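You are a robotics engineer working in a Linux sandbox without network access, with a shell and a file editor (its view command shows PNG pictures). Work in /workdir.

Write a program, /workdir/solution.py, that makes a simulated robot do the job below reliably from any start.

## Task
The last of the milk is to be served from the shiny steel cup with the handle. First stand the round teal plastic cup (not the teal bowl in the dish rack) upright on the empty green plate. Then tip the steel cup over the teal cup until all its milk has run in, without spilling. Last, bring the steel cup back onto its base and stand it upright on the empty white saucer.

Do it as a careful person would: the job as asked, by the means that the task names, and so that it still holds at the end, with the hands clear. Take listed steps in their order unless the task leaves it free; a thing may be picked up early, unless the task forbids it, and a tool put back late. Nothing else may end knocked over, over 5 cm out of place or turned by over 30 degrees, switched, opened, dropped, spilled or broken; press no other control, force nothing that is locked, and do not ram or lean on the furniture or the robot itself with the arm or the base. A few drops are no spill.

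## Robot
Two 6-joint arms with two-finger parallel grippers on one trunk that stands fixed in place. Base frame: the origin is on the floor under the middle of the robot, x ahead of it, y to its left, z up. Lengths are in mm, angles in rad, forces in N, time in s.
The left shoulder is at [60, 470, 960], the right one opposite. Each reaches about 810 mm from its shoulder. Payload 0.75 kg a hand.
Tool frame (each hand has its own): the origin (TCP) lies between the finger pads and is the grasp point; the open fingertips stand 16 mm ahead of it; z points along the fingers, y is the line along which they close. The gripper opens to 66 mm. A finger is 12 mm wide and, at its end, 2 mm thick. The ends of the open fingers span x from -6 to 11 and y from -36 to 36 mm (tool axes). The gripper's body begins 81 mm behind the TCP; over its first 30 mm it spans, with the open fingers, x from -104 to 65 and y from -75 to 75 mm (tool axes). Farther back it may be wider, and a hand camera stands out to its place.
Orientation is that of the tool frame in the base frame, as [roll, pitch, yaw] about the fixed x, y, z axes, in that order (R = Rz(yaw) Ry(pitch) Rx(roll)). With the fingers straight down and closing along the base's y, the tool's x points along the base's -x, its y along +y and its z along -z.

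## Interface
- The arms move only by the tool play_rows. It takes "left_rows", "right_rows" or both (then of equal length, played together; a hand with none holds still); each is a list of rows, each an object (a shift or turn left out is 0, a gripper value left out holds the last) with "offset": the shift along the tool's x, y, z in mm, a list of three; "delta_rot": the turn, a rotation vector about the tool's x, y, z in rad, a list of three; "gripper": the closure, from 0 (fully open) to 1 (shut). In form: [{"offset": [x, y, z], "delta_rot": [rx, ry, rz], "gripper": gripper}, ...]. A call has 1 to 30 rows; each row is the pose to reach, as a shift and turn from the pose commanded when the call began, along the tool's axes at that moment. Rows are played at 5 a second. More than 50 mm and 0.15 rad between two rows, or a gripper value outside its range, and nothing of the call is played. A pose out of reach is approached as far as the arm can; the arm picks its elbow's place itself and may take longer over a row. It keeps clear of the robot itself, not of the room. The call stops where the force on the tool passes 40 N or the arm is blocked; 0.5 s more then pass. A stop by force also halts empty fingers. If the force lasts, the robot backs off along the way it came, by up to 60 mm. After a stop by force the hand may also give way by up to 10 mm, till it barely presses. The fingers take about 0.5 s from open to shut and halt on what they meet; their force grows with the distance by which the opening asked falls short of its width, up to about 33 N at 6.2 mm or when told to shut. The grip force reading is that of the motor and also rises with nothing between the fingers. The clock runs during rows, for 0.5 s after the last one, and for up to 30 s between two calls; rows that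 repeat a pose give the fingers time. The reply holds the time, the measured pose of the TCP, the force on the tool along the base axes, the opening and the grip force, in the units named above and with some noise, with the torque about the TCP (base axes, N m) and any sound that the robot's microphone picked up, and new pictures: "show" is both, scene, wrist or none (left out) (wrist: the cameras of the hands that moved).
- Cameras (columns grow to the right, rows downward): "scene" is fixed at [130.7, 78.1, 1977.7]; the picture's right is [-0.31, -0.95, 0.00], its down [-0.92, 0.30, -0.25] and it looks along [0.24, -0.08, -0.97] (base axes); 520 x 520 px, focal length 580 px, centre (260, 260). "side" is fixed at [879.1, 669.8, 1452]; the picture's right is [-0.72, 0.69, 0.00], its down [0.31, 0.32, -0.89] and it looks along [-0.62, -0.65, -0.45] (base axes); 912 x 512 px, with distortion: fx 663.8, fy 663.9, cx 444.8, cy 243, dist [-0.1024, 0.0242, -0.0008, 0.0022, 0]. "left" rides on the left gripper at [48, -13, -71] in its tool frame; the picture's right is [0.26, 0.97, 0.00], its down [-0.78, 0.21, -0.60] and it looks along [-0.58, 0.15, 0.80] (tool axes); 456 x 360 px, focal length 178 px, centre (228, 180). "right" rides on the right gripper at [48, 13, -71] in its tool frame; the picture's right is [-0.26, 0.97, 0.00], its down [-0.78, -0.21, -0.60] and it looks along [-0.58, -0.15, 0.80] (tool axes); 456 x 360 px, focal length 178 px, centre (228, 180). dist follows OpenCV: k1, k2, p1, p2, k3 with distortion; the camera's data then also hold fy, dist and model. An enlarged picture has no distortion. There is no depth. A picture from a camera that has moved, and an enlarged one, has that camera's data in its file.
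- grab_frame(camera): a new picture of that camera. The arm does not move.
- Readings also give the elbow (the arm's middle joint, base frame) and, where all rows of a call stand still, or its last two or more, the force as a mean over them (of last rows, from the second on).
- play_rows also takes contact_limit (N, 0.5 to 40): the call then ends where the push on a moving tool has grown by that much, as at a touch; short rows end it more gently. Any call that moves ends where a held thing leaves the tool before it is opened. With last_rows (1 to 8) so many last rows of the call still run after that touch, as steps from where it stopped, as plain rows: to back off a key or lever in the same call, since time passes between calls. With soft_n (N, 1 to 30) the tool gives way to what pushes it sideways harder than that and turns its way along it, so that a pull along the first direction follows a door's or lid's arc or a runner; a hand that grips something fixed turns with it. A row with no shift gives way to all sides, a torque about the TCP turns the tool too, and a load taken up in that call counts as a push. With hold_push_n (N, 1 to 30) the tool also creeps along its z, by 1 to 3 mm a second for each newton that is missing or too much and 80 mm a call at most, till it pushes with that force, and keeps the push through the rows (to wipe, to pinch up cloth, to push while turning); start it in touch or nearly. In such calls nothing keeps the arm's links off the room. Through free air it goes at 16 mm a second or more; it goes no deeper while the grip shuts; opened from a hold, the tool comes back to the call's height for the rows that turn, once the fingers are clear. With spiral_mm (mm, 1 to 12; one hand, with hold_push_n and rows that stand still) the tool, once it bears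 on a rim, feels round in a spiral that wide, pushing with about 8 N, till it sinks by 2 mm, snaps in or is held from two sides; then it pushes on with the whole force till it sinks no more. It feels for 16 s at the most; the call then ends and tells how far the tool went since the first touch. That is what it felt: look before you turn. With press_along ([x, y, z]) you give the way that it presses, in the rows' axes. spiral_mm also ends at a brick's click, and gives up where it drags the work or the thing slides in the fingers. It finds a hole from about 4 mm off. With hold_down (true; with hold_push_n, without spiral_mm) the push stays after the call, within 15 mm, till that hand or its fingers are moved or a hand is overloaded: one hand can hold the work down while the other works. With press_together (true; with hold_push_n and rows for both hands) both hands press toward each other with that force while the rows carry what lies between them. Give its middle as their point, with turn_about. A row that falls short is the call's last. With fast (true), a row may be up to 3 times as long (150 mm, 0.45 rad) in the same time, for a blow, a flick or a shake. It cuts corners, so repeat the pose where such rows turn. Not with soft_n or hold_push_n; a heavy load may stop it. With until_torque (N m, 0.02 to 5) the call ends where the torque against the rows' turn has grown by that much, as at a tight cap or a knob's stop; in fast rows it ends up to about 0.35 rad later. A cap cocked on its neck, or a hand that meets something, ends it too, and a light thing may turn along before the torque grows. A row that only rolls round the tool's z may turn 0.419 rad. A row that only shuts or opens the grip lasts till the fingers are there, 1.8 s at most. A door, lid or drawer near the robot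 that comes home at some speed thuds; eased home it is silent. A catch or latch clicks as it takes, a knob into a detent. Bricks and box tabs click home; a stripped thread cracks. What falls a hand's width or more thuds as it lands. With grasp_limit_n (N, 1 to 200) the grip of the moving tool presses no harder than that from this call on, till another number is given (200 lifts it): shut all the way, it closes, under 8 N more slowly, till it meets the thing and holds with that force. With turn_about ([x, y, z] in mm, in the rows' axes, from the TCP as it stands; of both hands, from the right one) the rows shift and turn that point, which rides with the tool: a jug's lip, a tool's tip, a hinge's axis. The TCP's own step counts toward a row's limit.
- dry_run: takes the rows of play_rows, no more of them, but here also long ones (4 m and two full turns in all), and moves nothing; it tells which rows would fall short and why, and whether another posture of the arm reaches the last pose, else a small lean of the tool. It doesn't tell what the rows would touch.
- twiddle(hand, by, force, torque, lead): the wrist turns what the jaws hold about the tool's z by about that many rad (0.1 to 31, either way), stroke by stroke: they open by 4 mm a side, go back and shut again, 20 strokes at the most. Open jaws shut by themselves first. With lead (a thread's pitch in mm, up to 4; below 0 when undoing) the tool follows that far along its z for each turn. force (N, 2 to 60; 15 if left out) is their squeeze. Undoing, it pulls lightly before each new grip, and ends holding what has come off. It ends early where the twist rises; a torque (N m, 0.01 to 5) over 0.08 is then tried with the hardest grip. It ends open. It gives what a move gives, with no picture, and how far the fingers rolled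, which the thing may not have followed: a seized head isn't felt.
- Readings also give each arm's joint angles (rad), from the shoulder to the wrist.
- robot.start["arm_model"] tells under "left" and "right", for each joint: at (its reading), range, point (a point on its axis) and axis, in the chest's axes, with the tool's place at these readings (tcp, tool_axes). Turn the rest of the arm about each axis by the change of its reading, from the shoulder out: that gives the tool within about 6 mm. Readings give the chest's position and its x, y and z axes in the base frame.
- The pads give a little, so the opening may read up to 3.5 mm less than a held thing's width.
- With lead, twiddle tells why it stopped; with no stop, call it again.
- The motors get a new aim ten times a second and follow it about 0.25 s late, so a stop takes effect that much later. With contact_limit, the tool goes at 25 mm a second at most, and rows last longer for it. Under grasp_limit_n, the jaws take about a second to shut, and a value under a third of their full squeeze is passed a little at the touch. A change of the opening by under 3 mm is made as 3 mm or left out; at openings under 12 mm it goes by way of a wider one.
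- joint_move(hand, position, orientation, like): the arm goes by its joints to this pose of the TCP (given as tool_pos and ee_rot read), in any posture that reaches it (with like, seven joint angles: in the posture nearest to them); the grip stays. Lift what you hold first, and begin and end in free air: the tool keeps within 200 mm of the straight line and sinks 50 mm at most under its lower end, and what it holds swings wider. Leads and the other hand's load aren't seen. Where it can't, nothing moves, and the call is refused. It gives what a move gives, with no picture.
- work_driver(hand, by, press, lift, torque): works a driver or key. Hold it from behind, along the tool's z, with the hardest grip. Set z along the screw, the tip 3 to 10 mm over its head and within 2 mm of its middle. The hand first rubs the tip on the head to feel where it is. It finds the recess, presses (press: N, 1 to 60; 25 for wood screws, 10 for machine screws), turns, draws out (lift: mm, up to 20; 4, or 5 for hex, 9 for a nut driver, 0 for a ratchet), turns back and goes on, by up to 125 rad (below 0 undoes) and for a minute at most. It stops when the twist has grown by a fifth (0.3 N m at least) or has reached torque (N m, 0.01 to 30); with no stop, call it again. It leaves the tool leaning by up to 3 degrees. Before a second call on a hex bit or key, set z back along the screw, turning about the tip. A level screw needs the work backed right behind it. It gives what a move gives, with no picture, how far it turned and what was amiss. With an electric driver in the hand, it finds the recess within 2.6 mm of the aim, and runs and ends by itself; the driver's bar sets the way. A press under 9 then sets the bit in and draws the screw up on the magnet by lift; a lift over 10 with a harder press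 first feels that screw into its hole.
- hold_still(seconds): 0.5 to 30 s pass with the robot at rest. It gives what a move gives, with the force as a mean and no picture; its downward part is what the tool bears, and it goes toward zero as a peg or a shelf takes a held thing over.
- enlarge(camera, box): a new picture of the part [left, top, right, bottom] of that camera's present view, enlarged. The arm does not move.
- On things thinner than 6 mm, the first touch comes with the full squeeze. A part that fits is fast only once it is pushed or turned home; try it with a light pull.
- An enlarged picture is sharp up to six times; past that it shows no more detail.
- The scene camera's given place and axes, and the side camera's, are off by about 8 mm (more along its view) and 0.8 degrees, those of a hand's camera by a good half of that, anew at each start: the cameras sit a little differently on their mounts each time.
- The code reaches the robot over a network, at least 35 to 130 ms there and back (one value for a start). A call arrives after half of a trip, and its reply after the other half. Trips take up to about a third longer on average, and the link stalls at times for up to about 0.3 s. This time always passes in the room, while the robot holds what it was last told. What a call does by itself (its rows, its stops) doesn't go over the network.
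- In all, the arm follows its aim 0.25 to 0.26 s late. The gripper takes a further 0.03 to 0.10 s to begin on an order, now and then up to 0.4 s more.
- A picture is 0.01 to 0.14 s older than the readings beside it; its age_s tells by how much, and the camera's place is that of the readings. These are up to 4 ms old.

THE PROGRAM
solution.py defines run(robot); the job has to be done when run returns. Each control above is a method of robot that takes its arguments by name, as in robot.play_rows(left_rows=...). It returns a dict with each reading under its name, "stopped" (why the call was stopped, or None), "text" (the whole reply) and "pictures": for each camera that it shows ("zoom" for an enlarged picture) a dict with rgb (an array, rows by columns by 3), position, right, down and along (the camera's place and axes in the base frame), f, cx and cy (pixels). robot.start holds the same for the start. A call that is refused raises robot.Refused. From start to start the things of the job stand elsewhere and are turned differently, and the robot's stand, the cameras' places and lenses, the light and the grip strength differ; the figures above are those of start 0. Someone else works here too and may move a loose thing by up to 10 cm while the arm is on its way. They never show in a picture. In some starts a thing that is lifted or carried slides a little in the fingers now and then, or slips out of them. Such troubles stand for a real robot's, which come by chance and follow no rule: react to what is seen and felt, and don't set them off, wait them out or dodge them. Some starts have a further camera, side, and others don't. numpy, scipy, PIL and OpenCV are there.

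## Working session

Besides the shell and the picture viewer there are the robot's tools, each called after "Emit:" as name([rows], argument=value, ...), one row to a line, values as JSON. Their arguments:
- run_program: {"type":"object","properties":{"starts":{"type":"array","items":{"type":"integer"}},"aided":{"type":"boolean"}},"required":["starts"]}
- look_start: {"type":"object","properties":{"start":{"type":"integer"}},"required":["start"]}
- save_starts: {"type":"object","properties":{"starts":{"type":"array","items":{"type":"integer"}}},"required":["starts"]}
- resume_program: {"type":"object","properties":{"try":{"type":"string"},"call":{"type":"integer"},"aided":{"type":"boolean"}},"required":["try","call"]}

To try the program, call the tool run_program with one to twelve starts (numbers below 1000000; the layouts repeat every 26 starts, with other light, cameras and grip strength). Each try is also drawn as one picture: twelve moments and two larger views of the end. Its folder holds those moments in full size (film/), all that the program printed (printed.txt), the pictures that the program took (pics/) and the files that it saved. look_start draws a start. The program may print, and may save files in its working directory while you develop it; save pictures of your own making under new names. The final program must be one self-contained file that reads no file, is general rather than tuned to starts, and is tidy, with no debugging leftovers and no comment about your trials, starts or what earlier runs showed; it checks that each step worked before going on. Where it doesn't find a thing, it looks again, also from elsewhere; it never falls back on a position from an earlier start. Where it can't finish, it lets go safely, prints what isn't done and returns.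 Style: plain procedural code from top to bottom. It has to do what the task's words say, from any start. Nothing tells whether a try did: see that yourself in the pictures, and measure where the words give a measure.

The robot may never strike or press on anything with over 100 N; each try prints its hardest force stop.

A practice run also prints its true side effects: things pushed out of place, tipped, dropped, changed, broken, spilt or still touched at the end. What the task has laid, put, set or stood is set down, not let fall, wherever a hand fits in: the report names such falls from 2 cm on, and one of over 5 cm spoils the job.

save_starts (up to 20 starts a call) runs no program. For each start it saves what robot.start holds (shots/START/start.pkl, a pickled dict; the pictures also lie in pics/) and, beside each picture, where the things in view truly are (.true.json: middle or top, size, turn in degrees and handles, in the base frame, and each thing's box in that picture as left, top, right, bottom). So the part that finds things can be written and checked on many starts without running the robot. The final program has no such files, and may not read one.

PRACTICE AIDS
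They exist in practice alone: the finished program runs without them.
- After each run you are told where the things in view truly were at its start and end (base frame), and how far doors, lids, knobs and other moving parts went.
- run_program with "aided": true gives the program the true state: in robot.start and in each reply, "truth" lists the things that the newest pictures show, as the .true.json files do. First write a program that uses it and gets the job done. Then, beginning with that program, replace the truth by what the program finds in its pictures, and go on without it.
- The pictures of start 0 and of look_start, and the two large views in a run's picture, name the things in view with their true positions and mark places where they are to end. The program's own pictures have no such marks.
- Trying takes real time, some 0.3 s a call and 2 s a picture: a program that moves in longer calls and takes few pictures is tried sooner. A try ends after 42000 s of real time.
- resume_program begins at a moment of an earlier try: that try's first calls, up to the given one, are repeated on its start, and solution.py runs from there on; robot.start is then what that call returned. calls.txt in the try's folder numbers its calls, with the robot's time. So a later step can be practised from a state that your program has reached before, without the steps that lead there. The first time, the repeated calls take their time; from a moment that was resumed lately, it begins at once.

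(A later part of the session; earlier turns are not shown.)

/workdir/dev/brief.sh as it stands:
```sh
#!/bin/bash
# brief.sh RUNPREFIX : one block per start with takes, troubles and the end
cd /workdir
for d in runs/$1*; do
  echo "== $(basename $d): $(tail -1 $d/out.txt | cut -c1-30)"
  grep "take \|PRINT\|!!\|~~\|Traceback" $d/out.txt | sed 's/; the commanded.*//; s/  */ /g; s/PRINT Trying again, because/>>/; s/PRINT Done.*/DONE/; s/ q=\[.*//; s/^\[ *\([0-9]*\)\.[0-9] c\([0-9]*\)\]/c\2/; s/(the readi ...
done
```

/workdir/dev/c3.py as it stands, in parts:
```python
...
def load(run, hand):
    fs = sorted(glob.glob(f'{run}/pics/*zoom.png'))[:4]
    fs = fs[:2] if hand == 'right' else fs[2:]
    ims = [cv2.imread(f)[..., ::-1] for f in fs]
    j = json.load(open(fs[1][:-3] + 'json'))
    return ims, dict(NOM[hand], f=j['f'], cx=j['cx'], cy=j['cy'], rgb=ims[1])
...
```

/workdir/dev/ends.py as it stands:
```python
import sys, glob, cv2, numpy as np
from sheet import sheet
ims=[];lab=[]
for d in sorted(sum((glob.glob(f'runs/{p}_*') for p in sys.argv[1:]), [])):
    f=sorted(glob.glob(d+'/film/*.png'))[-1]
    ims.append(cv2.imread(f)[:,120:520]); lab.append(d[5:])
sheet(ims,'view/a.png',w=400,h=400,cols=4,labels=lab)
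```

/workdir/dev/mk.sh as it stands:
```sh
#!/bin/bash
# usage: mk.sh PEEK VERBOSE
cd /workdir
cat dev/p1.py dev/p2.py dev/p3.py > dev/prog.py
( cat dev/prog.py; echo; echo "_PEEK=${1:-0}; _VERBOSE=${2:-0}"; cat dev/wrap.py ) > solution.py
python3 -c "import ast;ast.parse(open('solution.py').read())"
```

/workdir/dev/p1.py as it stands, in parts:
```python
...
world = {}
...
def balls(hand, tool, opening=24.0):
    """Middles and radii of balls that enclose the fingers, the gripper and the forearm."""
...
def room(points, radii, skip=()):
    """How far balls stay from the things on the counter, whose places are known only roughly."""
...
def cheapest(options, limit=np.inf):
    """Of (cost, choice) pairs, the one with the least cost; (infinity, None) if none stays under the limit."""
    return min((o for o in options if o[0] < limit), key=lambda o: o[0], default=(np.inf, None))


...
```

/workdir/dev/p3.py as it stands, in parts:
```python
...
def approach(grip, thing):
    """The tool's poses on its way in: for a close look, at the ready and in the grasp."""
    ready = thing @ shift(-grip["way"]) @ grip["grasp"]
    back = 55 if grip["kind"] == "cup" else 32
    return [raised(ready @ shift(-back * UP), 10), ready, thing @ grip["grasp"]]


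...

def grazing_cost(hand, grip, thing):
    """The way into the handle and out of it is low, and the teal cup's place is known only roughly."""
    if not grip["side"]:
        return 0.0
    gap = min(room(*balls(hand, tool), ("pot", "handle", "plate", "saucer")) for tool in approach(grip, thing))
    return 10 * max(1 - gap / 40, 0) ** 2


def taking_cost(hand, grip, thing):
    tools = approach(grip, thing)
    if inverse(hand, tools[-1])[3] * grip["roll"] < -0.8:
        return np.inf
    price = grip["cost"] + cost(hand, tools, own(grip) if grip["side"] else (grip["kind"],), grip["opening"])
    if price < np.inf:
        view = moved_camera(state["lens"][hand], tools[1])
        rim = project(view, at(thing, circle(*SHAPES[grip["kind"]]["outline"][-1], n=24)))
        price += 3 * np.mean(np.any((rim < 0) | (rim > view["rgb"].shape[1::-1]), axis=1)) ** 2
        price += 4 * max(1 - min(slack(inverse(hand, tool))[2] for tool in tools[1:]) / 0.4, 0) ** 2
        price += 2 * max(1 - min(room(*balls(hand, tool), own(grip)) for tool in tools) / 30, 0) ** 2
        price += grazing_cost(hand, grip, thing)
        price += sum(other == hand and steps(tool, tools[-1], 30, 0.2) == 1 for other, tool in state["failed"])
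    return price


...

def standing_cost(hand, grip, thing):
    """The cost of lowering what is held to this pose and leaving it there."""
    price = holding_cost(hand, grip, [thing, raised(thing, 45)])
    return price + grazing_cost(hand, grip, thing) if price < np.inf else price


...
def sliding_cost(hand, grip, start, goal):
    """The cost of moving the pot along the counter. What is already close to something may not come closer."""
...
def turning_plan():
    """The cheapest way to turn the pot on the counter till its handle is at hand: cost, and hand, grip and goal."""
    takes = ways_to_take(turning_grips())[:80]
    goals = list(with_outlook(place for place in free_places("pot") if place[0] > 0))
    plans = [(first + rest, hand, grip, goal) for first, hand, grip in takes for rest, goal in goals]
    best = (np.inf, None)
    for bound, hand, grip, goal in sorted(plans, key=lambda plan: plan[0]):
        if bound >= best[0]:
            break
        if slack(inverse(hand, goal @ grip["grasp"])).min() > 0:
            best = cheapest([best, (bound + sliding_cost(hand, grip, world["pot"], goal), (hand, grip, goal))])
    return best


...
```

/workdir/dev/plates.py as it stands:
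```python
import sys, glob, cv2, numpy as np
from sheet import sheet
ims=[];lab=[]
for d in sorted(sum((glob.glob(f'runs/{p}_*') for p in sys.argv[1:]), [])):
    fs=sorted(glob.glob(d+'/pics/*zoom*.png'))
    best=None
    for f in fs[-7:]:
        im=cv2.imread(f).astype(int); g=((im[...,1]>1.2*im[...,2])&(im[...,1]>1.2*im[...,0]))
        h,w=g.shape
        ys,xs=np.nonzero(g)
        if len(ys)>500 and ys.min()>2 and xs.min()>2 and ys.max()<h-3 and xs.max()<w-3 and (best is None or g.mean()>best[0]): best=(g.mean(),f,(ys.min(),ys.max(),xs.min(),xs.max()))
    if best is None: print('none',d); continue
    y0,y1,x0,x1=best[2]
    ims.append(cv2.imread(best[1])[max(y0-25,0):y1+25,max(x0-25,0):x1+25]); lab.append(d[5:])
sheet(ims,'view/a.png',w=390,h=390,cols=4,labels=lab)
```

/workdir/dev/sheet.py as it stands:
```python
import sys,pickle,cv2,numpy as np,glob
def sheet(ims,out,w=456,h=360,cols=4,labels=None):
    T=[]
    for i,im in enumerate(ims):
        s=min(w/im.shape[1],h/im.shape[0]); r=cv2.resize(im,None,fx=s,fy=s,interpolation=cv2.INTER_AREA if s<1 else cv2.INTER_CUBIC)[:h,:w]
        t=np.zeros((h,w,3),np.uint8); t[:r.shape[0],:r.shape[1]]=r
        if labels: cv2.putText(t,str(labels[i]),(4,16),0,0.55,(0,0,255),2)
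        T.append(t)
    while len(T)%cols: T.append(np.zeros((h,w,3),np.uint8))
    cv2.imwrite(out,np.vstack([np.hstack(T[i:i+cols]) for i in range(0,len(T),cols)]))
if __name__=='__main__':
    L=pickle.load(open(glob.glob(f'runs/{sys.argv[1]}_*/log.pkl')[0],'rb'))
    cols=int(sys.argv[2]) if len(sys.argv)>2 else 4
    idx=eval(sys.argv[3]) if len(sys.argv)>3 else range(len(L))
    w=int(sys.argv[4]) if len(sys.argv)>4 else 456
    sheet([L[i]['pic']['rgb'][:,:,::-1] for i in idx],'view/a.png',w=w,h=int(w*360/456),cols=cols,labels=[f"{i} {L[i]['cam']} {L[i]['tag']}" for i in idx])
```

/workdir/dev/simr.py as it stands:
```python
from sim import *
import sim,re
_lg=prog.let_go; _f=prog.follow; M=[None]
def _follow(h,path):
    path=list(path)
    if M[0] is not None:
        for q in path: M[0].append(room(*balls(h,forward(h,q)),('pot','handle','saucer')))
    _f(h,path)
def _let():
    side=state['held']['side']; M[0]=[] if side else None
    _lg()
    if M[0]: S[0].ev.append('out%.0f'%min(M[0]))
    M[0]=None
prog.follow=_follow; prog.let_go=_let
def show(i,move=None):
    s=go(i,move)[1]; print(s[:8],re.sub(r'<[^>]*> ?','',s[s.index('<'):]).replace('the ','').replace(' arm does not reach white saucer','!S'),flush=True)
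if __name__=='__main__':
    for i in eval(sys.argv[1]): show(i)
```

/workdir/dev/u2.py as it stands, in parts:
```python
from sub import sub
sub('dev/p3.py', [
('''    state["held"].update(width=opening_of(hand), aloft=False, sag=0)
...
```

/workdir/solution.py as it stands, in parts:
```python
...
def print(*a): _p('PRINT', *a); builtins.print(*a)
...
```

```bash
cd /workdir && export OMP_NUM_THREADS=1 PYTHONPATH=$PYTHONPATH:dev && python3 - <<'E'
p=open('dev/p3.py').read()
old=p[p.index('def grazing_cost'):p.index('def taking_cost')]
p=p.replace(old,'').replace("        price += grazing_cost(hand, grip, thing)\n","")
new='''def leaving_cost(hand, grip, thing):
    """The way out of the handle is low, and the arm knows only roughly where the teal cup stands."""
    if not grip["side"]:
        return 0.0
    gap = min(room(*balls(hand, tool), ("pot", "handle", "plate", "saucer")) for tool in approach(grip, thing))
    return 10 * max(1 - gap / 40, 0) ** 2


'''
p=p.replace('def standing_cost',new+'def standing_cost').replace('grazing_cost','leaving_cost')
open('dev/p3.py','w').write(p)
E
cat dev/p1.py dev/p2.py dev/p3.py > dev/prog.py
(timeout 560 python3 dev/simr.py "range(0,26,2)" > /tmp/e0.txt 2>&1 &  timeout 560 python3 dev/simr.py "range(1,26,2)" > /tmp/e1.txt 2>&1; wait); sort -n /tmp/e0.txt /tmp/e1.txt > /tmp/after.txt; diff /tmp/before.txt /tmp/after.txt | cut -c1-200; diff dev/prog_c13.py dev/prog.py
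```

```text
3c3
<  2 211s  r:cup l:pot(92,-48) r:potH out116 DONE
---
>  2 211s  r:cup l:pot(92,-48) r:potH out124 DONE
8c8
<  7 219s  r:cup r:pot(136,84) r:potH out108 DONE
---
>  7 217s  r:cup r:pot(136,84) r:potH out99 DONE
11c11
< 10 246s  r:cup r:potH [right!S](2,12) out16 l:potH out318 DONE
---
> 10 287s  r:cup l:potH pull2(2,60) out98 r:potH [right!S](1,-12) out29 l:potH out318 DONE
17c17
< 16 220s  r:cup r:pot(48,-72) r:potH out162 DONE
---
> 16 219s  r:cup r:pot(48,-72) r:potH out156 DONE
23,24c23,24
< 22 225s  r:cup l:potH pull91(91,120) out91 r:potH pull60 out62 DONE
< 23 245s  r:cup r:potH pull60 [right!S](68,9) out14 l:potH out265 DONE
---
> 22 274s  r:cup l:potH pull91(91,120) out91 l:potH pull44(44,108) out60 r:potH pull45 out83 DONE
> 23 292s  r:cup l:potH pull91(91,12) out58 r:potH pull30 [right!S](30,-2) out33 l:potH pull60 out262 DONE
292c292
< def cost(hand, tools, skip=(), opening=24.0):
---
> def cost(hand, tools, skip=(), opening=24.0, least=5.0):
299c299
<     if free < 5:
---
>     if free < least:
897a898,911
> def leaving_cost(hand, grip, thing):
>     """The way out of the handle is low, and the arm knows only roughly where the teal cup stands."""
>     if not grip["side"]:
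>         return 0.0
>     gap = min(room(*balls(hand, tool), ("pot", "handle", "plate", "saucer")) for tool in approach(grip, thing))
>     return 10 * max(1 - gap / 40, 0) ** 2
> 
> 
> def standing_cost(hand, grip, thing):
>     """The cost of lowering what is held to this pose and leaving it there."""
>     price = holding_cost(hand, grip, [thing, raised(thing, 45)])
>     return price + leaving_cost(hand, grip, thing) if price < np.inf else price
> 
> 
904a919
>     """The cost of moving the pot along the counter. What is already close to something may not come closer."""
909c924,925
<     return cost(hand, tools, own(grip), grip["opening"])
---
>     least = min(5, clearance(hand, tools[0], own(grip), grip["opening"]) - 1)
>     return cost(hand, tools, own(grip), grip["opening"], least) + leaving_cost(hand, grip, goal)
933c949
<         options.append((holding_cost(hand, grip, [T, raised(T, 45)]) + (0.02 if grip["side"] else 0.2) * swing ** 2, T))
---
>         options.append((standing_cost(hand, grip, T) + (0.02 if grip["side"] else 0.2) * swing ** 2, T))
952,955c968,974
<     """The cost of pouring, and the heading of the hand for it."""
<     cup = world["cup"][:3, 3]
<     headings = bearing(cup - SHOULDER[hand]) + grip["side"] * np.radians(np.arange(16, 95, 8))
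<     return cheapest((holding_cost(hand, grip, pour_poses(grip, cup, heading)), heading) for heading in headings)
---
>     """The cost of pouring, and the hand's heading for it. Stretched out, an arm may stop on its own friction."""
>     cup, options = world["cup"][:3, 3], []
>     for heading in bearing(cup - SHOULDER[hand]) + grip["side"] * np.radians(np.arange(16, 95, 8)):
>         poses = pour_poses(grip, cup, heading)
>         elbow = min(inverse(hand, T @ grip["grasp"])[2] for T in poses)
>         options.append((holding_cost(hand, grip, poses) + 80 * max(1.22 - elbow, 0), heading))
>     return cheapest(options)
1272c1291
<     options = [(price + holding_cost(hand, held, [goal, raised(goal, LIFT)]), goal)
---
>     options = [(price + standing_cost(hand, held, goal), goal)
```

```bash
cd /workdir && export OMP_NUM_THREADS=1 PYTHONPATH=$PYTHONPATH:dev && python3 - <<'E'
p=open('dev/p3.py').read()
p=p.replace('''grip["opening"], least) + leaving_cost(hand, grip, goal)''','''grip["opening"], least)''')
old='''            best = cheapest([best, (bound + sliding_cost(hand, grip, world["pot"], goal), (hand, grip, goal))])
'''
new='''            price = bound + sliding_cost(hand, grip, world["pot"], goal) + leaving_cost(hand, grip, goal)
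            best = cheapest([best, (price, (hand, grip, goal))])
'''
assert old in p
open('dev/p3.py','w').write(p.replace(old,new))
E
cat dev/p1.py dev/p2.py dev/p3.py > dev/prog.py
(timeout 560 python3 dev/simr.py "range(0,26,2)" > /tmp/e0.txt 2>&1 &  timeout 560 python3 dev/simr.py "range(1,26,2)" > /tmp/e1.txt 2>&1; wait); sort -n /tmp/e0.txt /tmp/e1.txt > /tmp/after.txt; diff /tmp/before.txt /tmp/after.txt | cut -c1-200
```

```text
11c11
< 10 246s  r:cup r:potH [right!S](2,12) out16 l:potH out318 DONE
---
> 10 246s  r:cup r:potH [right!S](46,12) out40 l:potH out320 DONE
24c24
< 23 245s  r:cup r:potH pull60 [right!S](68,9) out14 l:potH out265 DONE
---
> 23 246s  r:cup r:potH pull60 [right!S](105,21) out33 l:potH pull45 out254 DONE
```

```bash
cd /workdir && export OMP_NUM_THREADS=1 PYTHONPATH=$PYTHONPATH:dev && cat > dev/simm.py <<'E'
import sys
from simr import *
for a in eval(sys.argv[1]):
  rng=np.random.default_rng(a+int(sys.argv[3]))
  for k in range(int(sys.argv[2])):
    d=np.r_[rng.uniform(-60,70),rng.uniform(-70,70),0]; pl=np.r_[rng.uniform(-12,12,2),0]
    show(a,{'pot':d,'plate':pl})
E
(timeout 570 python3 dev/simm.py "[22,10,19]" 6 1 > /tmp/e0.txt 2>&1 &  timeout 570 python3 dev/simm.py "[23,25,9]" 6 1 > /tmp/e1.txt 2>&1; wait); cat /tmp/e0.txt /tmp/e1.txt | sed 's/r:cup //; s/pull[0-9]*//g; s/([^)]*)//g; s/potH/H/g' | cut -c1-150
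```

```text
22 226s  l:H  out96 r:H  out59 DONE
22 222s  l:pot r:H  out87 DONE
22 267s  l:H  out80 l:H  out46 r:H  out89 DONE
22 227s  l:pot r:H  out75 DONE
22 218s  l:pot r:H  out86 DONE
22 220s  l:pot r:H  out80 DONE
10 283s  l:H  out162 r:H [right!S] out38 l:H out329 DONE
10 281s  l:H  out175 r:H [right!S] out40 l:H out325 DONE
10 283s  l:H  out160 r:H [right!S] out38 l:H out319 DONE
10 289s  r:H  out73 r:H [right!S] out39 l:H out312 DONE
10 287s  l:H  out109 r:H [right!S] out38 l:H out319 DONE
10 283s  r:H  out85 r:H [right!S] out39 l:H out320 DONE
19 323s  r:H  out120 r:H [right!S] out78 l:H  out82 l:H out308 DONE
19 324s  r:H  out87 r:H [right!S] out58 l:H  out81 l:H out292 DONE
19 318s  l:pot r:H [right!S] out63 l:H  out97 l:H out309 DONE
19 327s  r:H  out84 r:H [right!S] out73 l:H  out78 l:H out295 DONE
19 323s  r:H  out95 r:H [right!S] out50 l:H  out70 l:H out309 DONE
19 318s  l:pot r:H [right!S] out65 l:H  out85 l:H out318 DONE
23 287s  r:H  [right!S] out27 r:H  out106 l:H out189 DONE
23 251s  r:H  [right!S] out38 l:H  out276 DONE
23 289s  l:H  out78 r:H [right!S] out38 l:H  out264 DONE
23 287s  r:H  [right!S] out40 r:H  out46 l:H out265 DONE
23 242s  r:H  [right!S] out19 l:H out270 DONE
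23 247s  r:H  [right!S] out38 l:H  out258 DONE
25 324s  r:H  out94 r:H [right!S] out74 l:H  out103 l:H out354 DONE
25 324s  r:H  out121 r:H [right!S] out92 l:H  out115 l:H out366 DONE
25 321s  r:H  out93 r:H [right!S] out60 l:H  out85 l:H out361 DONE
25 315s  l:pot r:H [right!S] out68 l:H  out87 l:H out362 DONE
25 319s  l:pot r:H [right!S] out72 l:H  out96 l:H out348 DONE
25 317s  l:pot r:H [right!S] out72 l:H  out97 l:H out350 DONE
 9 179s  r:H out59 DONE
 9 193s  r:H out51 DONE
 9 177s  r:H out62 DONE
 9 179s  r:H out53 DONE
 9 179s  r:H out52 DONE
 9 180s  r:H out52 DONE
```

```bash
cd /workdir && bash dev/mk.sh 0 1 && awk 'length>120' dev/prog.py | wc -l && cp dev/prog.py dev/prog_c14.py && for i in 1 2 3; do cp dev/p$i.py dev/p${i}_c14.py; done; md5sum dev/prog.py
```

```text
0
5e22b3d680c248583e5ddbf3a3cfa5b3  dev/prog.py
```

Emit:
run_program(starts=[178,205,230,231,218,244], aided=true)

```text
start 178: the program ran to its end; ended at 405 s after 287 calls; force stops 0; side effects: none; picture: runs/091_start178/film.png
truly, at the start (base frame, mm): plastic cup middle [642.0, -126.0, 925.0], turned -164.0 degrees; bread plate middle [440.0, -105.0, 911.0], turned 30.0 degrees; milk pot middle [597.0, 123.0, 942.0], turned -127.0 degrees; saucer middle [327.0, 133.0, 911.0], turned 171.0 degrees; wiping cloth middle [564.0, 350.0, 901.0], its own corners [[516.0, 451.0, 901.0], [514.0, 253.0, 901.0], [519.0, 250.0, 903.0], [517.0, 449.0, 904.0]], 53% lying open; strawberry middle [625.0, 514.0, 917.0], turned -91.0 degrees; fruit dish middle [640.0, 510.0, 921.0], turned -90.0 degrees; pestle middle [620.0, 680.0, 970.0], turned -90.0 degrees; strawberry middle [657.0, 510.0, 920.0], turned -90.0 degrees; milk jug middle [657.0, 340.0, 960.0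], turned 0.0 degrees
truly, at the end (base frame, mm): plastic cup middle [444.0, -104.0, 934.0], turned -152.0 degrees; bread plate middle [440.0, -105.0, 911.0], turned 30.0 degrees; milk pot middle [343.0, 125.0, 951.0], turned 132.0 degrees; saucer middle [327.0, 133.0, 911.0], turned 171.0 degrees; wiping cloth middle [564.0, 350.0, 901.0], its own corners [[516.0, 451.0, 901.0], [514.0, 253.0, 901.0], [519.0, 250.0, 903.0], [517.0, 449.0, 904.0]], 53% lying open; strawberry middle [625.0, 514.0, 917.0], turned -91.0 degrees; fruit dish middle [640.0, 510.0, 921.0], turned -90.0 degrees; pestle middle [620.0, 680.0, 970.0], turned -90.0 degrees; strawberry middle [657.0, 510.0, 920.0], turned -90.0 degrees; milk jug middle [657.0, 340.0, 960.0], turned 0.0 degrees
truly, parts that move: blender dial turns from 0 (shut) to 120 (open) degrees: 0 at the start, 0 to 0 on the way, 0 at the end; cutlery unit top drawer slides from 0 (shut) to 576 (open) mm: 0 at the start, 0 to 0 on the way, 0 at the end
Done: the milk is in the teal cup on the green plate, and the steel cup stands on the saucer.

start 205: the program ran to its end; ended at 335 s after 222 calls; force stops 0; side effects: none; picture: runs/091_start205/film.png
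truly, at the start (base frame, mm): plastic cup middle [607.0, -231.0, 925.0], turned -178.0 degrees; bread plate middle [398.0, -133.0, 911.0], turned -3.0 degrees; milk pot middle [587.0, 43.0, 942.0], turned -1.0 degrees; saucer middle [356.0, 215.0, 911.0], turned 172.0 degrees
truly, at the end (base frame, mm): plastic cup middle [403.0, -135.0, 934.0], turned -137.0 degrees; bread plate middle [398.0, -133.0, 911.0], turned -3.0 degrees; milk pot middle [341.0, 218.0, 951.0], turned -23.0 degrees; saucer middle [356.0, 215.0, 911.0], turned 172.0 degrees; wiping cloth middle [614.0, 300.0, 901.0], its own corners [[566.0, 401.0, 901.0], [564.0, 202.0, 901.0], [569.0, 200.0, 903.0], [567.0, 399.0, 904.0]], 53% lying open
Trying again, because the right arm does not reach the white saucer
Done: the milk is in the teal cup on the green plate, and the steel cup stands on the saucer.

start 230: the program ran to its end; ended at 352 s after 233 calls; force stops 0; side effects: none; picture: runs/091_start230/film.png
truly, at the start (base frame, mm): plastic cup middle [642.0, -126.0, 925.0], turned -164.0 degrees; bread plate middle [440.0, -105.0, 911.0], turned 30.0 degrees; milk pot middle [597.0, 123.0, 942.0], turned -127.0 degrees; saucer middle [327.0, 133.0, 911.0], turned 171.0 degrees; wiping cloth middle [564.0, 350.0, 901.0], its own corners [[516.0, 451.0, 901.0], [514.0, 253.0, 901.0], [519.0, 250.0, 903.0], [517.0, 449.0, 904.0]], 53% lying open; strawberry middle [625.0, 514.0, 917.0], turned -91.0 degrees; fruit dish middle [640.0, 510.0, 921.0], turned -90.0 degrees; pestle middle [620.0, 680.0, 970.0], turned -90.0 degrees; strawberry middle [657.0, 510.0, 920.0], turned -90.0 degrees; milk jug middle [657.0, 340.0, 960.0], turned 0.0 degrees
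truly, at the end (base frame, mm): plastic cup middle [443.0, -106.0, 934.0], turned -138.0 degrees; bread plate middle [440.0, -105.0, 911.0], turned 30.0 degrees; milk pot middle [314.0, 138.0, 952.0], turned 11.0 degrees; saucer middle [328.0, 135.0, 911.0], turned 170.0 degrees; wiping cloth middle [564.0, 350.0, 901.0], its own corners [[516.0, 451.0, 901.0], [514.0, 253.0, 901.0], [519.0, 250.0, 903.0], [517.0, 449.0, 904.0]], 53% lying open; strawberry middle [625.0, 514.0, 917.0], turned -91.0 degrees; fruit dish middle [640.0, 510.0, 921.0], turned -90.0 degrees; pestle middle [620.0, 680.0, 970.0], turned -90.0 degrees; strawberry middle [657.0, 510.0, 920.0], turned -90.0 degrees; milk jug middle [657.0, 340.0, 960.0], turned 0.0 degrees
truly, parts that move: blender dial turns from 0 (shut) to 120 (open) degrees: 0 at the start, 0 to 0 on the way, 0 at the end
Trying again, because the teal cup is not where it was
Done: the milk is in the teal cup on the green plate, and the steel cup stands on the saucer.

start 231: the program ran to its end; ended at 368 s after 247 calls; force stops 0; side effects: none; picture: runs/091_start231/film.png
truly, at the start (base frame, mm): plastic cup middle [607.0, -231.0, 925.0], turned -178.0 degrees; bread plate middle [398.0, -133.0, 911.0], turned -3.0 degrees; milk pot middle [587.0, 43.0, 942.0], turned -1.0 degrees; saucer middle [356.0, 215.0, 911.0], turned 172.0 degrees; wiping cloth middle [614.0, 300.0, 901.0], its own corners [[566.0, 401.0, 901.0], [564.0, 203.0, 901.0], [569.0, 200.0, 903.0], [567.0, 399.0, 904.0]], 53% lying open; strawberry middle [675.0, 464.0, 917.0], turned -91.0 degrees; pestle middle [670.0, 630.0, 970.0], turned -90.0 degrees
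truly, at the end (base frame, mm): plastic cup middle [400.0, -128.0, 934.0], turned -141.0 degrees; bread plate middle [398.0, -133.0, 911.0], turned -3.0 degrees; milk pot middle [342.0, 217.0, 951.0], turned -17.0 degrees; saucer middle [356.0, 215.0, 911.0], turned 172.0 degrees; wiping cloth middle [614.0, 300.0, 901.0], its own corners [[566.0, 401.0, 901.0], [564.0, 203.0, 901.0], [569.0, 200.0, 903.0], [567.0, 399.0, 904.0]], 53% lying open
Trying again, because the teal cup is not where it was
Trying again, because the right arm does not reach the white saucer
Done: the milk is in the teal cup on the green plate, and the steel cup stands on the saucer.

start 218: the program ran to its end; ended at 378 s after 253 calls; force stops 0; side effects: none; picture: runs/091_start218/film.png
truly, at the start (base frame, mm): plastic cup middle [618.0, -243.0, 925.0], turned -159.0 degrees; bread plate middle [356.0, -194.0, 911.0], turned -153.0 degrees; milk pot middle [453.0, 32.0, 942.0], turned -30.0 degrees; saucer middle [320.0, 210.0, 911.0], turned 97.0 degrees; pestle middle [620.0, 580.0, 970.0], turned -90.0 degrees; strawberry middle [625.0, 414.0, 917.0], turned -91.0 degrees; fruit dish middle [640.0, 410.0, 921.0], turned -90.0 degrees
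truly, at the end (base frame, mm): plastic cup middle [361.0, -195.0, 934.0], turned -132.0 degrees; bread plate middle [356.0, -194.0, 911.0], turned -153.0 degrees; milk pot middle [306.0, 216.0, 951.0], turned -34.0 degrees; saucer middle [320.0, 210.0, 911.0], turned 96.0 degrees; pestle middle [620.0, 580.0, 970.0], turned -90.0 degrees; strawberry middle [625.0, 414.0, 917.0], turned -91.0 degrees; fruit dish middle [640.0, 410.0, 921.0], turned -90.0 degrees; wiping cloth middle [564.0, 250.0, 901.0], its own corners [[516.0, 351.0, 901.0], [514.0, 153.0, 901.0], [519.0, 150.0, 903.0], [517.0, 349.0, 904.0]], 53% lying open; strawberry middle [657.0, 410.0, 920.0], turned -90.0 degrees
truly, parts that move: cutlery unit top drawer slides from 0 (shut) to 576 (open) mm: 0 at the start, 0 to 0 on the way, 0 at the end
Trying again, because the right arm does not reach the white saucer
Done: the milk is in the teal cup on the green plate, and the steel cup stands on the saucer.

start 244: the program ran to its end; ended at 335 s after 216 calls; force stops 0; side effects: none; picture: runs/091_start244/film.png
truly, at the start (base frame, mm): plastic cup middle [618.0, -243.0, 925.0], turned -159.0 degrees; bread plate middle [356.0, -194.0, 911.0], turned -153.0 degrees; milk pot middle [453.0, 32.0, 942.0], turned -30.0 degrees; saucer middle [320.0, 210.0, 911.0], turned 97.0 degrees; pestle middle [620.0, 580.0, 970.0], turned -90.0 degrees; strawberry middle [625.0, 414.0, 917.0], turned -91.0 degrees; balm tin middle [445.0, -84.0, 1589.0], turned -90.0 degrees; balm tin middle [485.0, -133.0, 1589.0], turned -90.0 degrees; fruit dish middle [640.0, 410.0, 921.0], turned -90.0 degrees
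truly, at the end (base frame, mm): plastic cup middle [359.0, -196.0, 934.0], turned -141.0 degrees; bread plate middle [356.0, -194.0, 911.0], turned -153.0 degrees; milk pot middle [305.0, 214.0, 951.0], turned -27.0 degrees; saucer middle [320.0, 210.0, 911.0], turned 97.0 degrees; pestle middle [620.0, 580.0, 970.0], turned -90.0 degrees; strawberry middle [625.0, 414.0, 917.0], turned -91.0 degrees; fruit dish middle [640.0, 410.0, 921.0], turned -90.0 degrees; wiping cloth middle [564.0, 250.0, 901.0], its own corners [[516.0, 351.0, 901.0], [514.0, 153.0, 901.0], [519.0, 150.0, 903.0], [517.0, 349.0, 904.0]], 53% lying open; strawberry middle [657.0, 410.0, 920.0], turned -90.0 degrees
truly, parts that move: cutlery unit top drawer slides from 0 (shut) to 576 (open) mm: 0 at the start, 0 to 0 on the way, 0 at the end
Trying again, because the right arm does not reach the white saucer
Done: the milk is in the teal cup on the green plate, and the steel cup stands on the saucer.
```

```bash
cd /workdir && export OMP_NUM_THREADS=1 PYTHONPATH=$PYTHONPATH:dev && cp dev/prog_c14.py solution.py && md5sum solution.py dev/prog.py && cat > dev/nudge.py <<'E'
import sys,glob,pickle,numpy as np
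n=0
for d in sorted(sum((glob.glob(f'runs/{p}_*') for p in sys.argv[1:]),[])):
    try: L=pickle.load(open(d+'/log.pkl','rb'))
    except Exception: continue
    n+=1; out=[]
    k0=next((k for k,e in enumerate(L) if e.get('tag')=='stand_on' and e['kind']=='cup'),None)
    for name in ('plastic cup','bread plate','saucer'):
        P=[np.array(t['centre'][:2]) for e in L[(k0 if name=='plastic cup' else 0):] for t in (e['truth'] or []) if t['name']==name]
        m=max(np.linalg.norm(p-P[0]) for p in P) if P else 0
        if m>3: out.append(f'{name} {m:.0f} mm')
    if out: print(d[5:],out)
print(n,'runs scanned')
E
python3 dev/nudge.py 083 084 085 087 089 090 091; bash dev/brief.sh 091 300
```

```text
5e22b3d680c248583e5ddbf3a3cfa5b3  solution.py
5e22b3d680c248583e5ddbf3a3cfa5b3  dev/prog.py
083_start170 ['saucer 3 mm']
083_start179 ['plastic cup 11 mm']
084_start170 ['saucer 4 mm']
087_start170 ['saucer 4 mm']
089_start260023 ['plastic cup 4 mm']
090_start179 ['plastic cup 9 mm']
090_start205 ['plastic cup 30 mm']
45 runs scanned
== 091_start178: [ 402.6 c287] end; pictures 78
c20 right cup 0|c67 left pot 1|c126 left pot -1|c175 right pot -1|c287 DONE|

== 091_start205: [ 332.5 c222] end; pictures 63
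c20 right cup 0|c67 right pot 1|c129 >> the right arm does not reach the white saucer|c160 left pot -1|c222 DONE|

== 091_start218: [ 374.9 c253] end; pictures 70
c22 right cup 0|c64 left pot -1|c100 right pot 1|c156 >> the right arm does not reach the white saucer|c188 left pot -1|c253 DONE|

== 091_start230: [ 346.6 c233] end; pictures 77
c20 right cup 0|c29 >> the teal cup is not where it was|c38 right cup 0|c81 left pot 1|c127 right pot 1|c233 DONE|

== 091_start231: [ 364.8 c247] end; pictures 74
c20 right cup 0|c27 >> the teal cup is not where it was|c36 right cup 0|c85 right pot 1|c156 >> the right arm does not reach the white saucer|c184 left pot -1|c247 DONE|

== 091_start244: [ 331.7 c216] end; pictures 61
c22 right cup 0|c68 right pot 1|c125 >> the right arm does not reach the white saucer|c155 left pot -1|c216 DONE|
```

Emit:
run_program(starts=[260048,260049,260024,260025,260026,260027,260028,260029,260030,260031,260032,260033])

```text
start 260048: the program ran to its end; ended at 592 s after 404 calls; force stops 0; side effects: none; picture: runs/092_start260048/film.png
truly, at the start (base frame, mm): plastic cup middle [642.0, -126.0, 925.0], turned -164.0 degrees; bread plate middle [440.0, -105.0, 911.0], turned 30.0 degrees; milk pot middle [597.0, 123.0, 942.0], turned -127.0 degrees; saucer middle [327.0, 133.0, 911.0], turned 171.0 degrees; wiping cloth middle [564.0, 350.0, 901.0], its own corners [[516.0, 451.0, 901.0], [514.0, 253.0, 901.0], [519.0, 250.0, 903.0], [517.0, 449.0, 904.0]], 53% lying open; strawberry middle [625.0, 514.0, 917.0], turned -91.0 degrees; fruit dish middle [640.0, 510.0, 921.0], turned -90.0 degrees; pestle middle [620.0, 680.0, 970.0], turned -90.0 degrees
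truly, at the end (base frame, mm): plastic cup middle [442.0, -107.0, 934.0], turned -154.0 degrees; bread plate middle [440.0, -105.0, 911.0], turned 30.0 degrees; milk pot middle [342.0, 123.0, 951.0], turned 131.0 degrees; saucer middle [327.0, 133.0, 911.0], turned 172.0 degrees; wiping cloth middle [564.0, 350.0, 901.0], its own corners [[516.0, 451.0, 901.0], [514.0, 253.0, 901.0], [519.0, 250.0, 903.0], [517.0, 449.0, 904.0]], 53% lying open; strawberry middle [625.0, 514.0, 917.0], turned -91.0 degrees; fruit dish middle [640.0, 510.0, 921.0], turned -90.0 degrees; pestle middle [620.0, 680.0, 970.0], turned -90.0 degrees; strawberry middle [657.0, 510.0, 920.0], turned -90.0 degrees; milk jug middle [657.0, 340.0, 960.0], turned 0.0 degrees
truly, parts that move: blender dial turns from 0 (shut) to 120 (open) degrees: 0 at the start, 0 to 0 on the way, 0 at the end; cutlery unit top drawer slides from 0 (shut) to 576 (open) mm: 0 at the start, 0 to 0 on the way, 0 at the end
Trying again, because the right arm does not reach
Trying again, because the steel cup is not seen in the hand
Done: the milk is in the teal cup on the green plate, and the steel cup stands on the saucer.

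start 260049: the program ran to its end; ended at 376 s after 249 calls; force stops 0; side effects: none; picture: runs/092_start260049/film.png
truly, at the start (base frame, mm): plastic cup middle [607.0, -231.0, 925.0], turned -178.0 degrees; bread plate middle [398.0, -133.0, 911.0], turned -3.0 degrees; milk pot middle [587.0, 43.0, 942.0], turned -1.0 degrees; saucer middle [356.0, 215.0, 911.0], turned 172.0 degrees
truly, at the end (base frame, mm): plastic cup middle [401.0, -133.0, 934.0], turned -149.0 degrees; bread plate middle [398.0, -133.0, 911.0], turned -3.0 degrees; milk pot middle [340.0, 218.0, 951.0], turned -28.0 degrees; saucer middle [356.0, 215.0, 911.0], turned 172.0 degrees; wiping cloth middle [614.0, 300.0, 901.0], its own corners [[566.0, 401.0, 901.0], [564.0, 202.0, 901.0], [569.0, 200.0, 903.0], [567.0, 399.0, 904.0]], 53% lying open
Trying again, because the teal cup is not where it was
Trying again, because the right arm does not reach the white saucer
Done: the milk is in the teal cup on the green plate, and the steel cup stands on the saucer.

start 260024: the program ran to its end; ended at 334 s after 225 calls; force stops 0; side effects: none; picture: runs/092_start260024/film.png
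truly, at the start (base frame, mm): plastic cup middle [597.0, -23.0, 925.0], turned 28.0 degrees; bread plate middle [386.0, -52.0, 911.0], turned -101.0 degrees; milk pot middle [585.0, 190.0, 942.0], turned -161.0 degrees; saucer middle [315.0, 226.0, 911.0], turned -23.0 degrees; wiping cloth middle [564.0, 400.0, 901.0], its own corners [[516.0, 501.0, 901.0], [514.0, 303.0, 901.0], [519.0, 300.0, 903.0], [517.0, 499.0, 904.0]], 53% lying open
truly, at the end (base frame, mm): plastic cup middle [385.0, -49.0, 934.0], turned 44.0 degrees; bread plate middle [386.0, -52.0, 911.0], turned -101.0 degrees; milk pot middle [312.0, 238.0, 951.0], turned -64.0 degrees; saucer middle [315.0, 226.0, 911.0], turned -23.0 degrees; wiping cloth middle [564.0, 400.0, 901.0], its own corners [[516.0, 501.0, 901.0], [514.0, 303.0, 901.0], [519.0, 300.0, 903.0], [517.0, 499.0, 904.0]], 53% lying open; fruit dish middle [640.0, 560.0, 921.0], turned -90.0 degrees; milk jug middle [657.0, 390.0, 960.0], turned 0.0 degrees; strawberry middle [657.0, 560.0, 920.0], turned -90.0 degrees
truly, parts that move: blender dial turns from 0 (shut) to 120 (open) degrees: 0 at the start, 0 to 0 on the way, 0 at the end
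Trying again, because the steel cup is not where it was
Done: the milk is in the teal cup on the green plate, and the steel cup stands on the saucer.

start 260025: the program ran to its end; ended at 662 s after 445 calls; force stops 1, the hardest at 40 N; side effects: none; picture: runs/092_start260025/film.png
truly, at the start (base frame, mm): plastic cup middle [651.0, -190.0, 925.0], turned 169.0 degrees; bread plate middle [371.0, -252.0, 911.0], turned -7.0 degrees; milk pot middle [547.0, 36.0, 942.0], turned 150.0 degrees; saucer middle [366.0, 210.0, 911.0], turned 103.0 degrees; pestle middle [620.0, 580.0, 970.0], turned -90.0 degrees; strawberry middle [625.0, 414.0, 917.0], turned -91.0 degrees; fruit dish middle [640.0, 410.0, 921.0], turned -90.0 degrees
truly, at the end (base frame, mm): plastic cup middle [375.0, -253.0, 934.0], turned -174.0 degrees; bread plate middle [371.0, -252.0, 911.0], turned -7.0 degrees; milk pot middle [351.0, 209.0, 951.0], turned -20.0 degrees; saucer middle [366.0, 210.0, 911.0], turned 103.0 degrees; pestle middle [620.0, 580.0, 970.0], turned -90.0 degrees; strawberry middle [625.0, 414.0, 917.0], turned -91.0 degrees; fruit dish middle [640.0, 410.0, 921.0], turned -90.0 degrees; wiping cloth middle [564.0, 250.0, 901.0], its own corners [[516.0, 351.0, 901.0], [514.0, 153.0, 901.0], [519.0, 150.0, 903.0], [517.0, 349.0, 904.0]], 53% lying open; strawberry middle [657.0, 410.0, 920.0], turned -90.0 degrees
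truly, parts that move: cutlery unit top drawer slides from 0 (shut) to 576 (open) mm: 0 at the start, 0 to 0 on the way, 0 at the end; blender dial turns from 0 (shut) to 120 (open) degrees: 0 at the start, 0 to 0 on the way, 0 at the end
Trying again, because the steel cup has slid in the fingers
Trying again, because the right arm was stopped: stopped in row 3 (right hand): the force on the tool passed its limit at 40 N (the readings are from after the stop); the commanded pose is now the measured one
Trying again, because the right arm does not reach the white saucer
Trying again, because the steel cup is not where it was
Done: the milk is in the teal cup on the green plate, and the steel cup stands on the saucer.

start 260026: the program ran to its end; ended at 312 s after 217 calls; force stops 0; side effects: none; picture: runs/092_start260026/film.png
truly, at the start (base frame, mm): plastic cup middle [509.0, -271.0, 925.0], turned 111.0 degrees; bread plate middle [345.0, -33.0, 911.0], turned 155.0 degrees; milk pot middle [567.0, 137.0, 942.0], turned -159.0 degrees; saucer middle [391.0, 285.0, 911.0], turned -105.0 degrees; wiping cloth middle [564.0, 350.0, 901.0], its own corners [[516.0, 451.0, 901.0], [514.0, 253.0, 901.0], [519.0, 250.0, 903.0], [517.0, 449.0, 904.0]], 53% lying open; strawberry middle [625.0, 514.0, 917.0], turned -91.0 degrees; fruit dish middle [640.0, 510.0, 921.0], turned -90.0 degrees; strawberry middle [657.0, 510.0, 920.0], turned -90.0 degrees; pestle middle [620.0, 680.0, 970.0], turned -90.0 degrees; milk jug middle [657.0, 340.0, 960.0], turned 0.0 degrees
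truly, at the end (base frame, mm): plastic cup middle [350.0, -36.0, 934.0], turned 155.0 degrees; bread plate middle [345.0, -33.0, 911.0], turned 155.0 degrees; milk pot middle [379.0, 294.0, 951.0], turned -32.0 degrees; saucer middle [391.0, 285.0, 911.0], turned -105.0 degrees; wiping cloth middle [564.0, 350.0, 901.0], its own corners [[516.0, 451.0, 901.0], [514.0, 253.0, 901.0], [519.0, 250.0, 903.0], [517.0, 449.0, 904.0]], 53% lying open; strawberry middle [625.0, 514.0, 917.0], turned -91.0 degrees; fruit dish middle [640.0, 510.0, 921.0], turned -90.0 degrees; strawberry middle [657.0, 510.0, 920.0], turned -90.0 degrees; pestle middle [620.0, 680.0, 970.0], turned -90.0 degrees; milk jug middle [657.0, 340.0, 960.0], turned 0.0 degrees
truly, parts that move: blender dial turns from 0 (shut) to 120 (open) degrees: 0 at the start, 0 to 0 on the way, 0 at the end; cutlery unit top drawer slides from 0 (shut) to 576 (open) mm: 0 at the start, 0 to 0 on the way, 0 at the end
Done: the milk is in the teal cup on the green plate, and the steel cup stands on the saucer.

start 260027: the program ran to its end; ended at 286 s after 188 calls; force stops 0; side effects: none; picture: runs/092_start260027/film.png
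truly, at the start (base frame, mm): plastic cup middle [590.0, -70.0, 925.0], turned -72.0 degrees; bread plate middle [372.0, -92.0, 911.0], turned -61.0 degrees; milk pot middle [584.0, 68.0, 942.0], turned 167.0 degrees; saucer middle [377.0, 281.0, 911.0], turned 7.0 degrees; balm tin middle [445.0, 16.0, 1589.0], turned -90.0 degrees
truly, at the end (base frame, mm): plastic cup middle [374.0, -94.0, 934.0], turned -50.0 degrees; bread plate middle [372.0, -92.0, 911.0], turned -61.0 degrees; milk pot middle [367.0, 288.0, 951.0], turned -45.0 degrees; saucer middle [377.0, 281.0, 911.0], turned 7.0 degrees; wiping cloth middle [564.0, 350.0, 901.0], its own corners [[516.0, 451.0, 901.0], [514.0, 253.0, 901.0], [519.0, 250.0, 903.0], [517.0, 449.0, 904.0]], 53% lying open; fruit dish middle [640.0, 510.0, 921.0], turned -90.0 degrees; pestle middle [620.0, 680.0, 970.0], turned -90.0 degrees; milk jug middle [657.0, 340.0, 960.0], turned 0.0 degrees
Done: the milk is in the teal cup on the green plate, and the steel cup stands on the saucer.

start 260028: the program ran to its end; ended at 395 s after 272 calls; force stops 1, the hardest at 40 N; side effects: none; picture: runs/092_start260028/film.png
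truly, at the start (base frame, mm): plastic cup middle [613.0, -105.0, 925.0], turned 4.0 degrees; bread plate middle [434.0, -158.0, 911.0], turned 86.0 degrees; milk pot middle [582.0, 72.0, 942.0], turned 153.0 degrees; saucer middle [335.0, 157.0, 911.0], turned -21.0 degrees; wiping cloth middle [564.0, 350.0, 901.0], its own corners [[516.0, 451.0, 901.0], [514.0, 253.0, 901.0], [519.0, 250.0, 903.0], [517.0, 449.0, 904.0]], 53% lying open; strawberry middle [625.0, 514.0, 917.0], turned -91.0 degrees; fruit dish middle [640.0, 510.0, 921.0], turned -90.0 degrees; strawberry middle [657.0, 510.0, 920.0], turned -90.0 degrees; pestle middle [620.0, 680.0, 970.0], turned -90.0 degrees; milk jug middle [657.0, 340.0, 960.0], turned 0.0 degrees
truly, at the end (base frame, mm): plastic cup middle [437.0, -144.0, 934.0], turned 25.0 degrees; bread plate middle [434.0, -158.0, 911.0], turned 86.0 degrees; milk pot middle [345.0, 145.0, 951.0], turned 124.0 degrees; saucer middle [335.0, 157.0, 911.0], turned -21.0 degrees; wiping cloth middle [564.0, 350.0, 901.0], its own corners [[516.0, 451.0, 901.0], [514.0, 253.0, 901.0], [519.0, 250.0, 903.0], [517.0, 449.0, 904.0]], 53% lying open; strawberry middle [625.0, 514.0, 917.0], turned -91.0 degrees; fruit dish middle [640.0, 510.0, 921.0], turned -90.0 degrees; strawberry middle [657.0, 510.0, 920.0], turned -90.0 degrees; pestle middle [620.0, 680.0, 970.0], turned -90.0 degrees; milk jug middle [657.0, 340.0, 960.0], turned 0.0 degrees
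Trying again, because the right arm was stopped: stopped in row 3 (right hand): the force on the tool passed its limit at 40 N (the readings are from after the stop); the commanded pose is now the measured one
Done: the milk is in the teal cup on the green plate, and the steel cup stands on the saucer.

start 260029: the program ran to its end; ended at 284 s after 197 calls; force stops 0; side effects: none; picture: runs/092_start260029/film.png
truly, at the start (base frame, mm): plastic cup middle [664.0, -324.0, 925.0], turned -130.0 degrees; bread plate middle [353.0, -323.0, 911.0], turned 126.0 degrees; milk pot middle [606.0, -157.0, 942.0], turned -61.0 degrees; saucer middle [410.0, 61.0, 911.0], turned -174.0 degrees; pestle middle [620.0, 480.0, 970.0], turned -90.0 degrees; dried chilli middle [560.0, 630.0, 906.0], turned -90.0 degrees; balm tin middle [445.0, -184.0, 1589.0], turned -90.0 degrees; dried chilli middle [595.0, 629.0, 904.0], turned -80.0 degrees
truly, at the end (base frame, mm): plastic cup middle [361.0, -326.0, 934.0], turned -117.0 degrees; bread plate middle [353.0, -323.0, 911.0], turned 126.0 degrees; milk pot middle [398.0, 63.0, 951.0], turned 0.0 degrees; saucer middle [410.0, 61.0, 911.0], turned -174.0 degrees; pestle middle [620.0, 480.0, 970.0], turned -90.0 degrees; dried chilli middle [560.0, 630.0, 906.0], turned -90.0 degrees; dried chilli middle [595.0, 629.0, 904.0], turned -80.0 degrees; strawberry middle [625.0, 313.0, 917.0], turned -91.0 degrees; fruit dish middle [640.0, 310.0, 921.0], turned -90.0 degrees
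truly, parts that move: cutlery unit top drawer slides from 0 (shut) to 576 (open) mm: 0 at the start, 0 to 0 on the way, 0 at the end; blender dial turns from 0 (shut) to 120 (open) degrees: 0 at the start, 0 to 0 on the way, 0 at the end
Done: the milk is in the teal cup on the green plate, and the steel cup stands on the saucer.

start 260030: the program ran to its end; ended at 344 s after 233 calls; force stops 0; side effects: none; picture: runs/092_start260030/film.png
truly, at the start (base frame, mm): plastic cup middle [612.0, -278.0, 925.0], turned 14.0 degrees; bread plate middle [378.0, -281.0, 911.0], turned 88.0 degrees; milk pot middle [568.0, -36.0, 942.0], turned 22.0 degrees; saucer middle [417.0, 153.0, 911.0], turned -23.0 degrees; pestle middle [620.0, 580.0, 970.0], turned -90.0 degrees; strawberry middle [625.0, 414.0, 917.0], turned -91.0 degrees; balm tin middle [445.0, -84.0, 1589.0], turned -90.0 degrees; fruit dish middle [640.0, 410.0, 921.0], turned -90.0 degrees; wiping cloth middle [564.0, 250.0, 901.0], its own corners [[516.0, 351.0, 901.0], [514.0, 153.0, 901.0], [519.0, 150.0, 903.0], [517.0, 349.0, 904.0]], 53% lying open
truly, at the end (base frame, mm): plastic cup middle [382.0, -287.0, 934.0], turned 30.0 degrees; bread plate middle [378.0, -281.0, 911.0], turned 88.0 degrees; milk pot middle [401.0, 144.0, 951.0], turned 21.0 degrees; saucer middle [417.0, 153.0, 911.0], turned -23.0 degrees; pestle middle [620.0, 580.0, 970.0], turned -90.0 degrees; strawberry middle [625.0, 414.0, 917.0], turned -91.0 degrees; fruit dish middle [640.0, 410.0, 921.0], turned -90.0 degrees; wiping cloth middle [564.0, 250.0, 901.0], its own corners [[516.0, 351.0, 901.0], [514.0, 153.0, 901.0], [519.0, 150.0, 903.0], [517.0, 349.0, 904.0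]], 53% lying open; strawberry middle [657.0, 410.0, 920.0], turned -90.0 degrees
Trying again, because the right arm does not reach the white saucer
Done: the milk is in the teal cup on the green plate, and the steel cup stands on the saucer.

start 260031: the program ran to its end; ended at 293 s after 195 calls; force stops 0; side effects: none; picture: runs/092_start260031/film.png
truly, at the start (base frame, mm): plastic cup middle [596.0, -250.0, 925.0], turned 109.0 degrees; bread plate middle [400.0, 17.0, 911.0], turned -22.0 degrees; milk pot middle [651.0, 97.0, 942.0], turned 91.0 degrees; saucer middle [449.0, 277.0, 911.0], turned 23.0 degrees; wiping cloth middle [614.0, 400.0, 901.0], its own corners [[566.0, 501.0, 901.0], [564.0, 303.0, 901.0], [569.0, 300.0, 903.0], [567.0, 499.0, 904.0]], 53% lying open
truly, at the end (base frame, mm): plastic cup middle [403.0, 16.0, 934.0], turned 136.0 degrees; bread plate middle [400.0, 17.0, 911.0], turned -22.0 degrees; milk pot middle [429.0, 268.0, 951.0], turned 4.0 degrees; saucer middle [449.0, 277.0, 911.0], turned 24.0 degrees; wiping cloth middle [614.0, 400.0, 901.0], its own corners [[566.0, 501.0, 901.0], [564.0, 303.0, 901.0], [569.0, 300.0, 903.0], [567.0, 499.0, 904.0]], 53% lying open
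Done: the milk is in the teal cup on the green plate, and the steel cup stands on the saucer.

start 260032: the program ran to its end; ended at 234 s after 150 calls; force stops 0; side effects: none; picture: runs/092_start260032/film.png
truly, at the start (base frame, mm): plastic cup middle [614.0, -17.0, 925.0], turned 148.0 degrees; bread plate middle [348.0, -22.0, 911.0], turned 73.0 degrees; milk pot middle [519.0, 192.0, 942.0], turned -91.0 degrees; saucer middle [322.0, 193.0, 911.0], turned -108.0 degrees; balm tin middle [445.0, 116.0, 1589.0], turned -90.0 degrees; balm tin middle [485.0, 67.0, 1589.0], turned -90.0 degrees
truly, at the end (base frame, mm): plastic cup middle [348.0, -18.0, 934.0], turned -166.0 degrees; bread plate middle [348.0, -22.0, 911.0], turned 73.0 degrees; milk pot middle [316.0, 203.0, 951.0], turned -65.0 degrees; saucer middle [322.0, 193.0, 911.0], turned -108.0 degrees; wiping cloth middle [564.0, 450.0, 901.0], its own corners [[516.0, 551.0, 901.0], [514.0, 353.0, 901.0], [519.0, 350.0, 903.0], [517.0, 549.0, 904.0]], 53% lying open; milk jug middle [657.0, 440.0, 960.0], turned 0.0 degrees; fruit dish middle [640.0, 610.0, 921.0], turned -90.0 degrees
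Done: the milk is in the teal cup on the green plate, and the steel cup stands on the saucer.

start 260033: the program ran to its end; ended at 441 s after 285 calls; force stops 0; side effects: none; picture: runs/092_start260033/film.png
truly, at the start (base frame, mm): plastic cup middle [652.0, -313.0, 925.0], turned -112.0 degrees; bread plate middle [364.0, -283.0, 911.0], turned 165.0 degrees; milk pot middle [600.0, -149.0, 942.0], turned -127.0 degrees; saucer middle [349.0, 81.0, 911.0], turned 39.0 degrees; pestle middle [620.0, 480.0, 970.0], turned -90.0 degrees; dried chilli middle [560.0, 630.0, 906.0], turned -90.0 degrees; dried chilli middle [595.0, 629.0, 904.0], turned -80.0 degrees
truly, at the end (base frame, mm): plastic cup middle [373.0, -286.0, 934.0], turned -82.0 degrees; bread plate middle [364.0, -283.0, 911.0], turned 165.0 degrees; milk pot middle [335.0, 90.0, 951.0], turned -3.0 degrees; saucer middle [349.0, 81.0, 911.0], turned 39.0 degrees; pestle middle [620.0, 480.0, 970.0], turned -90.0 degrees; dried chilli middle [560.0, 630.0, 906.0], turned -90.0 degrees; dried chilli middle [595.0, 629.0, 904.0], turned -80.0 degrees; strawberry middle [625.0, 314.0, 917.0], turned -91.0 degrees; fruit dish middle [640.0, 310.0, 921.0], turned -90.0 degrees
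truly, parts that move: cutlery unit top drawer slides from 0 (shut) to 576 (open) mm: 0 at the start, 0 to 0 on the way, 0 at the end; blender dial turns from 0 (shut) to 120 (open) degrees: 0 at the start, 0 to 0 on the way, 0 at the end
Trying again, because the teal cup is not where it was
Done: the milk is in the teal cup on the green plate, and the steel cup stands on the saucer.
```

```bash
cd /workdir && export OMP_NUM_THREADS=1 PYTHONPATH=$PYTHONPATH:dev && python3 dev/ends.py 092; cp view/a.png view/b.png; python3 dev/plates.py 092; md5sum solution.py
```

```text
5e22b3d680c248583e5ddbf3a3cfa5b3  solution.py
```

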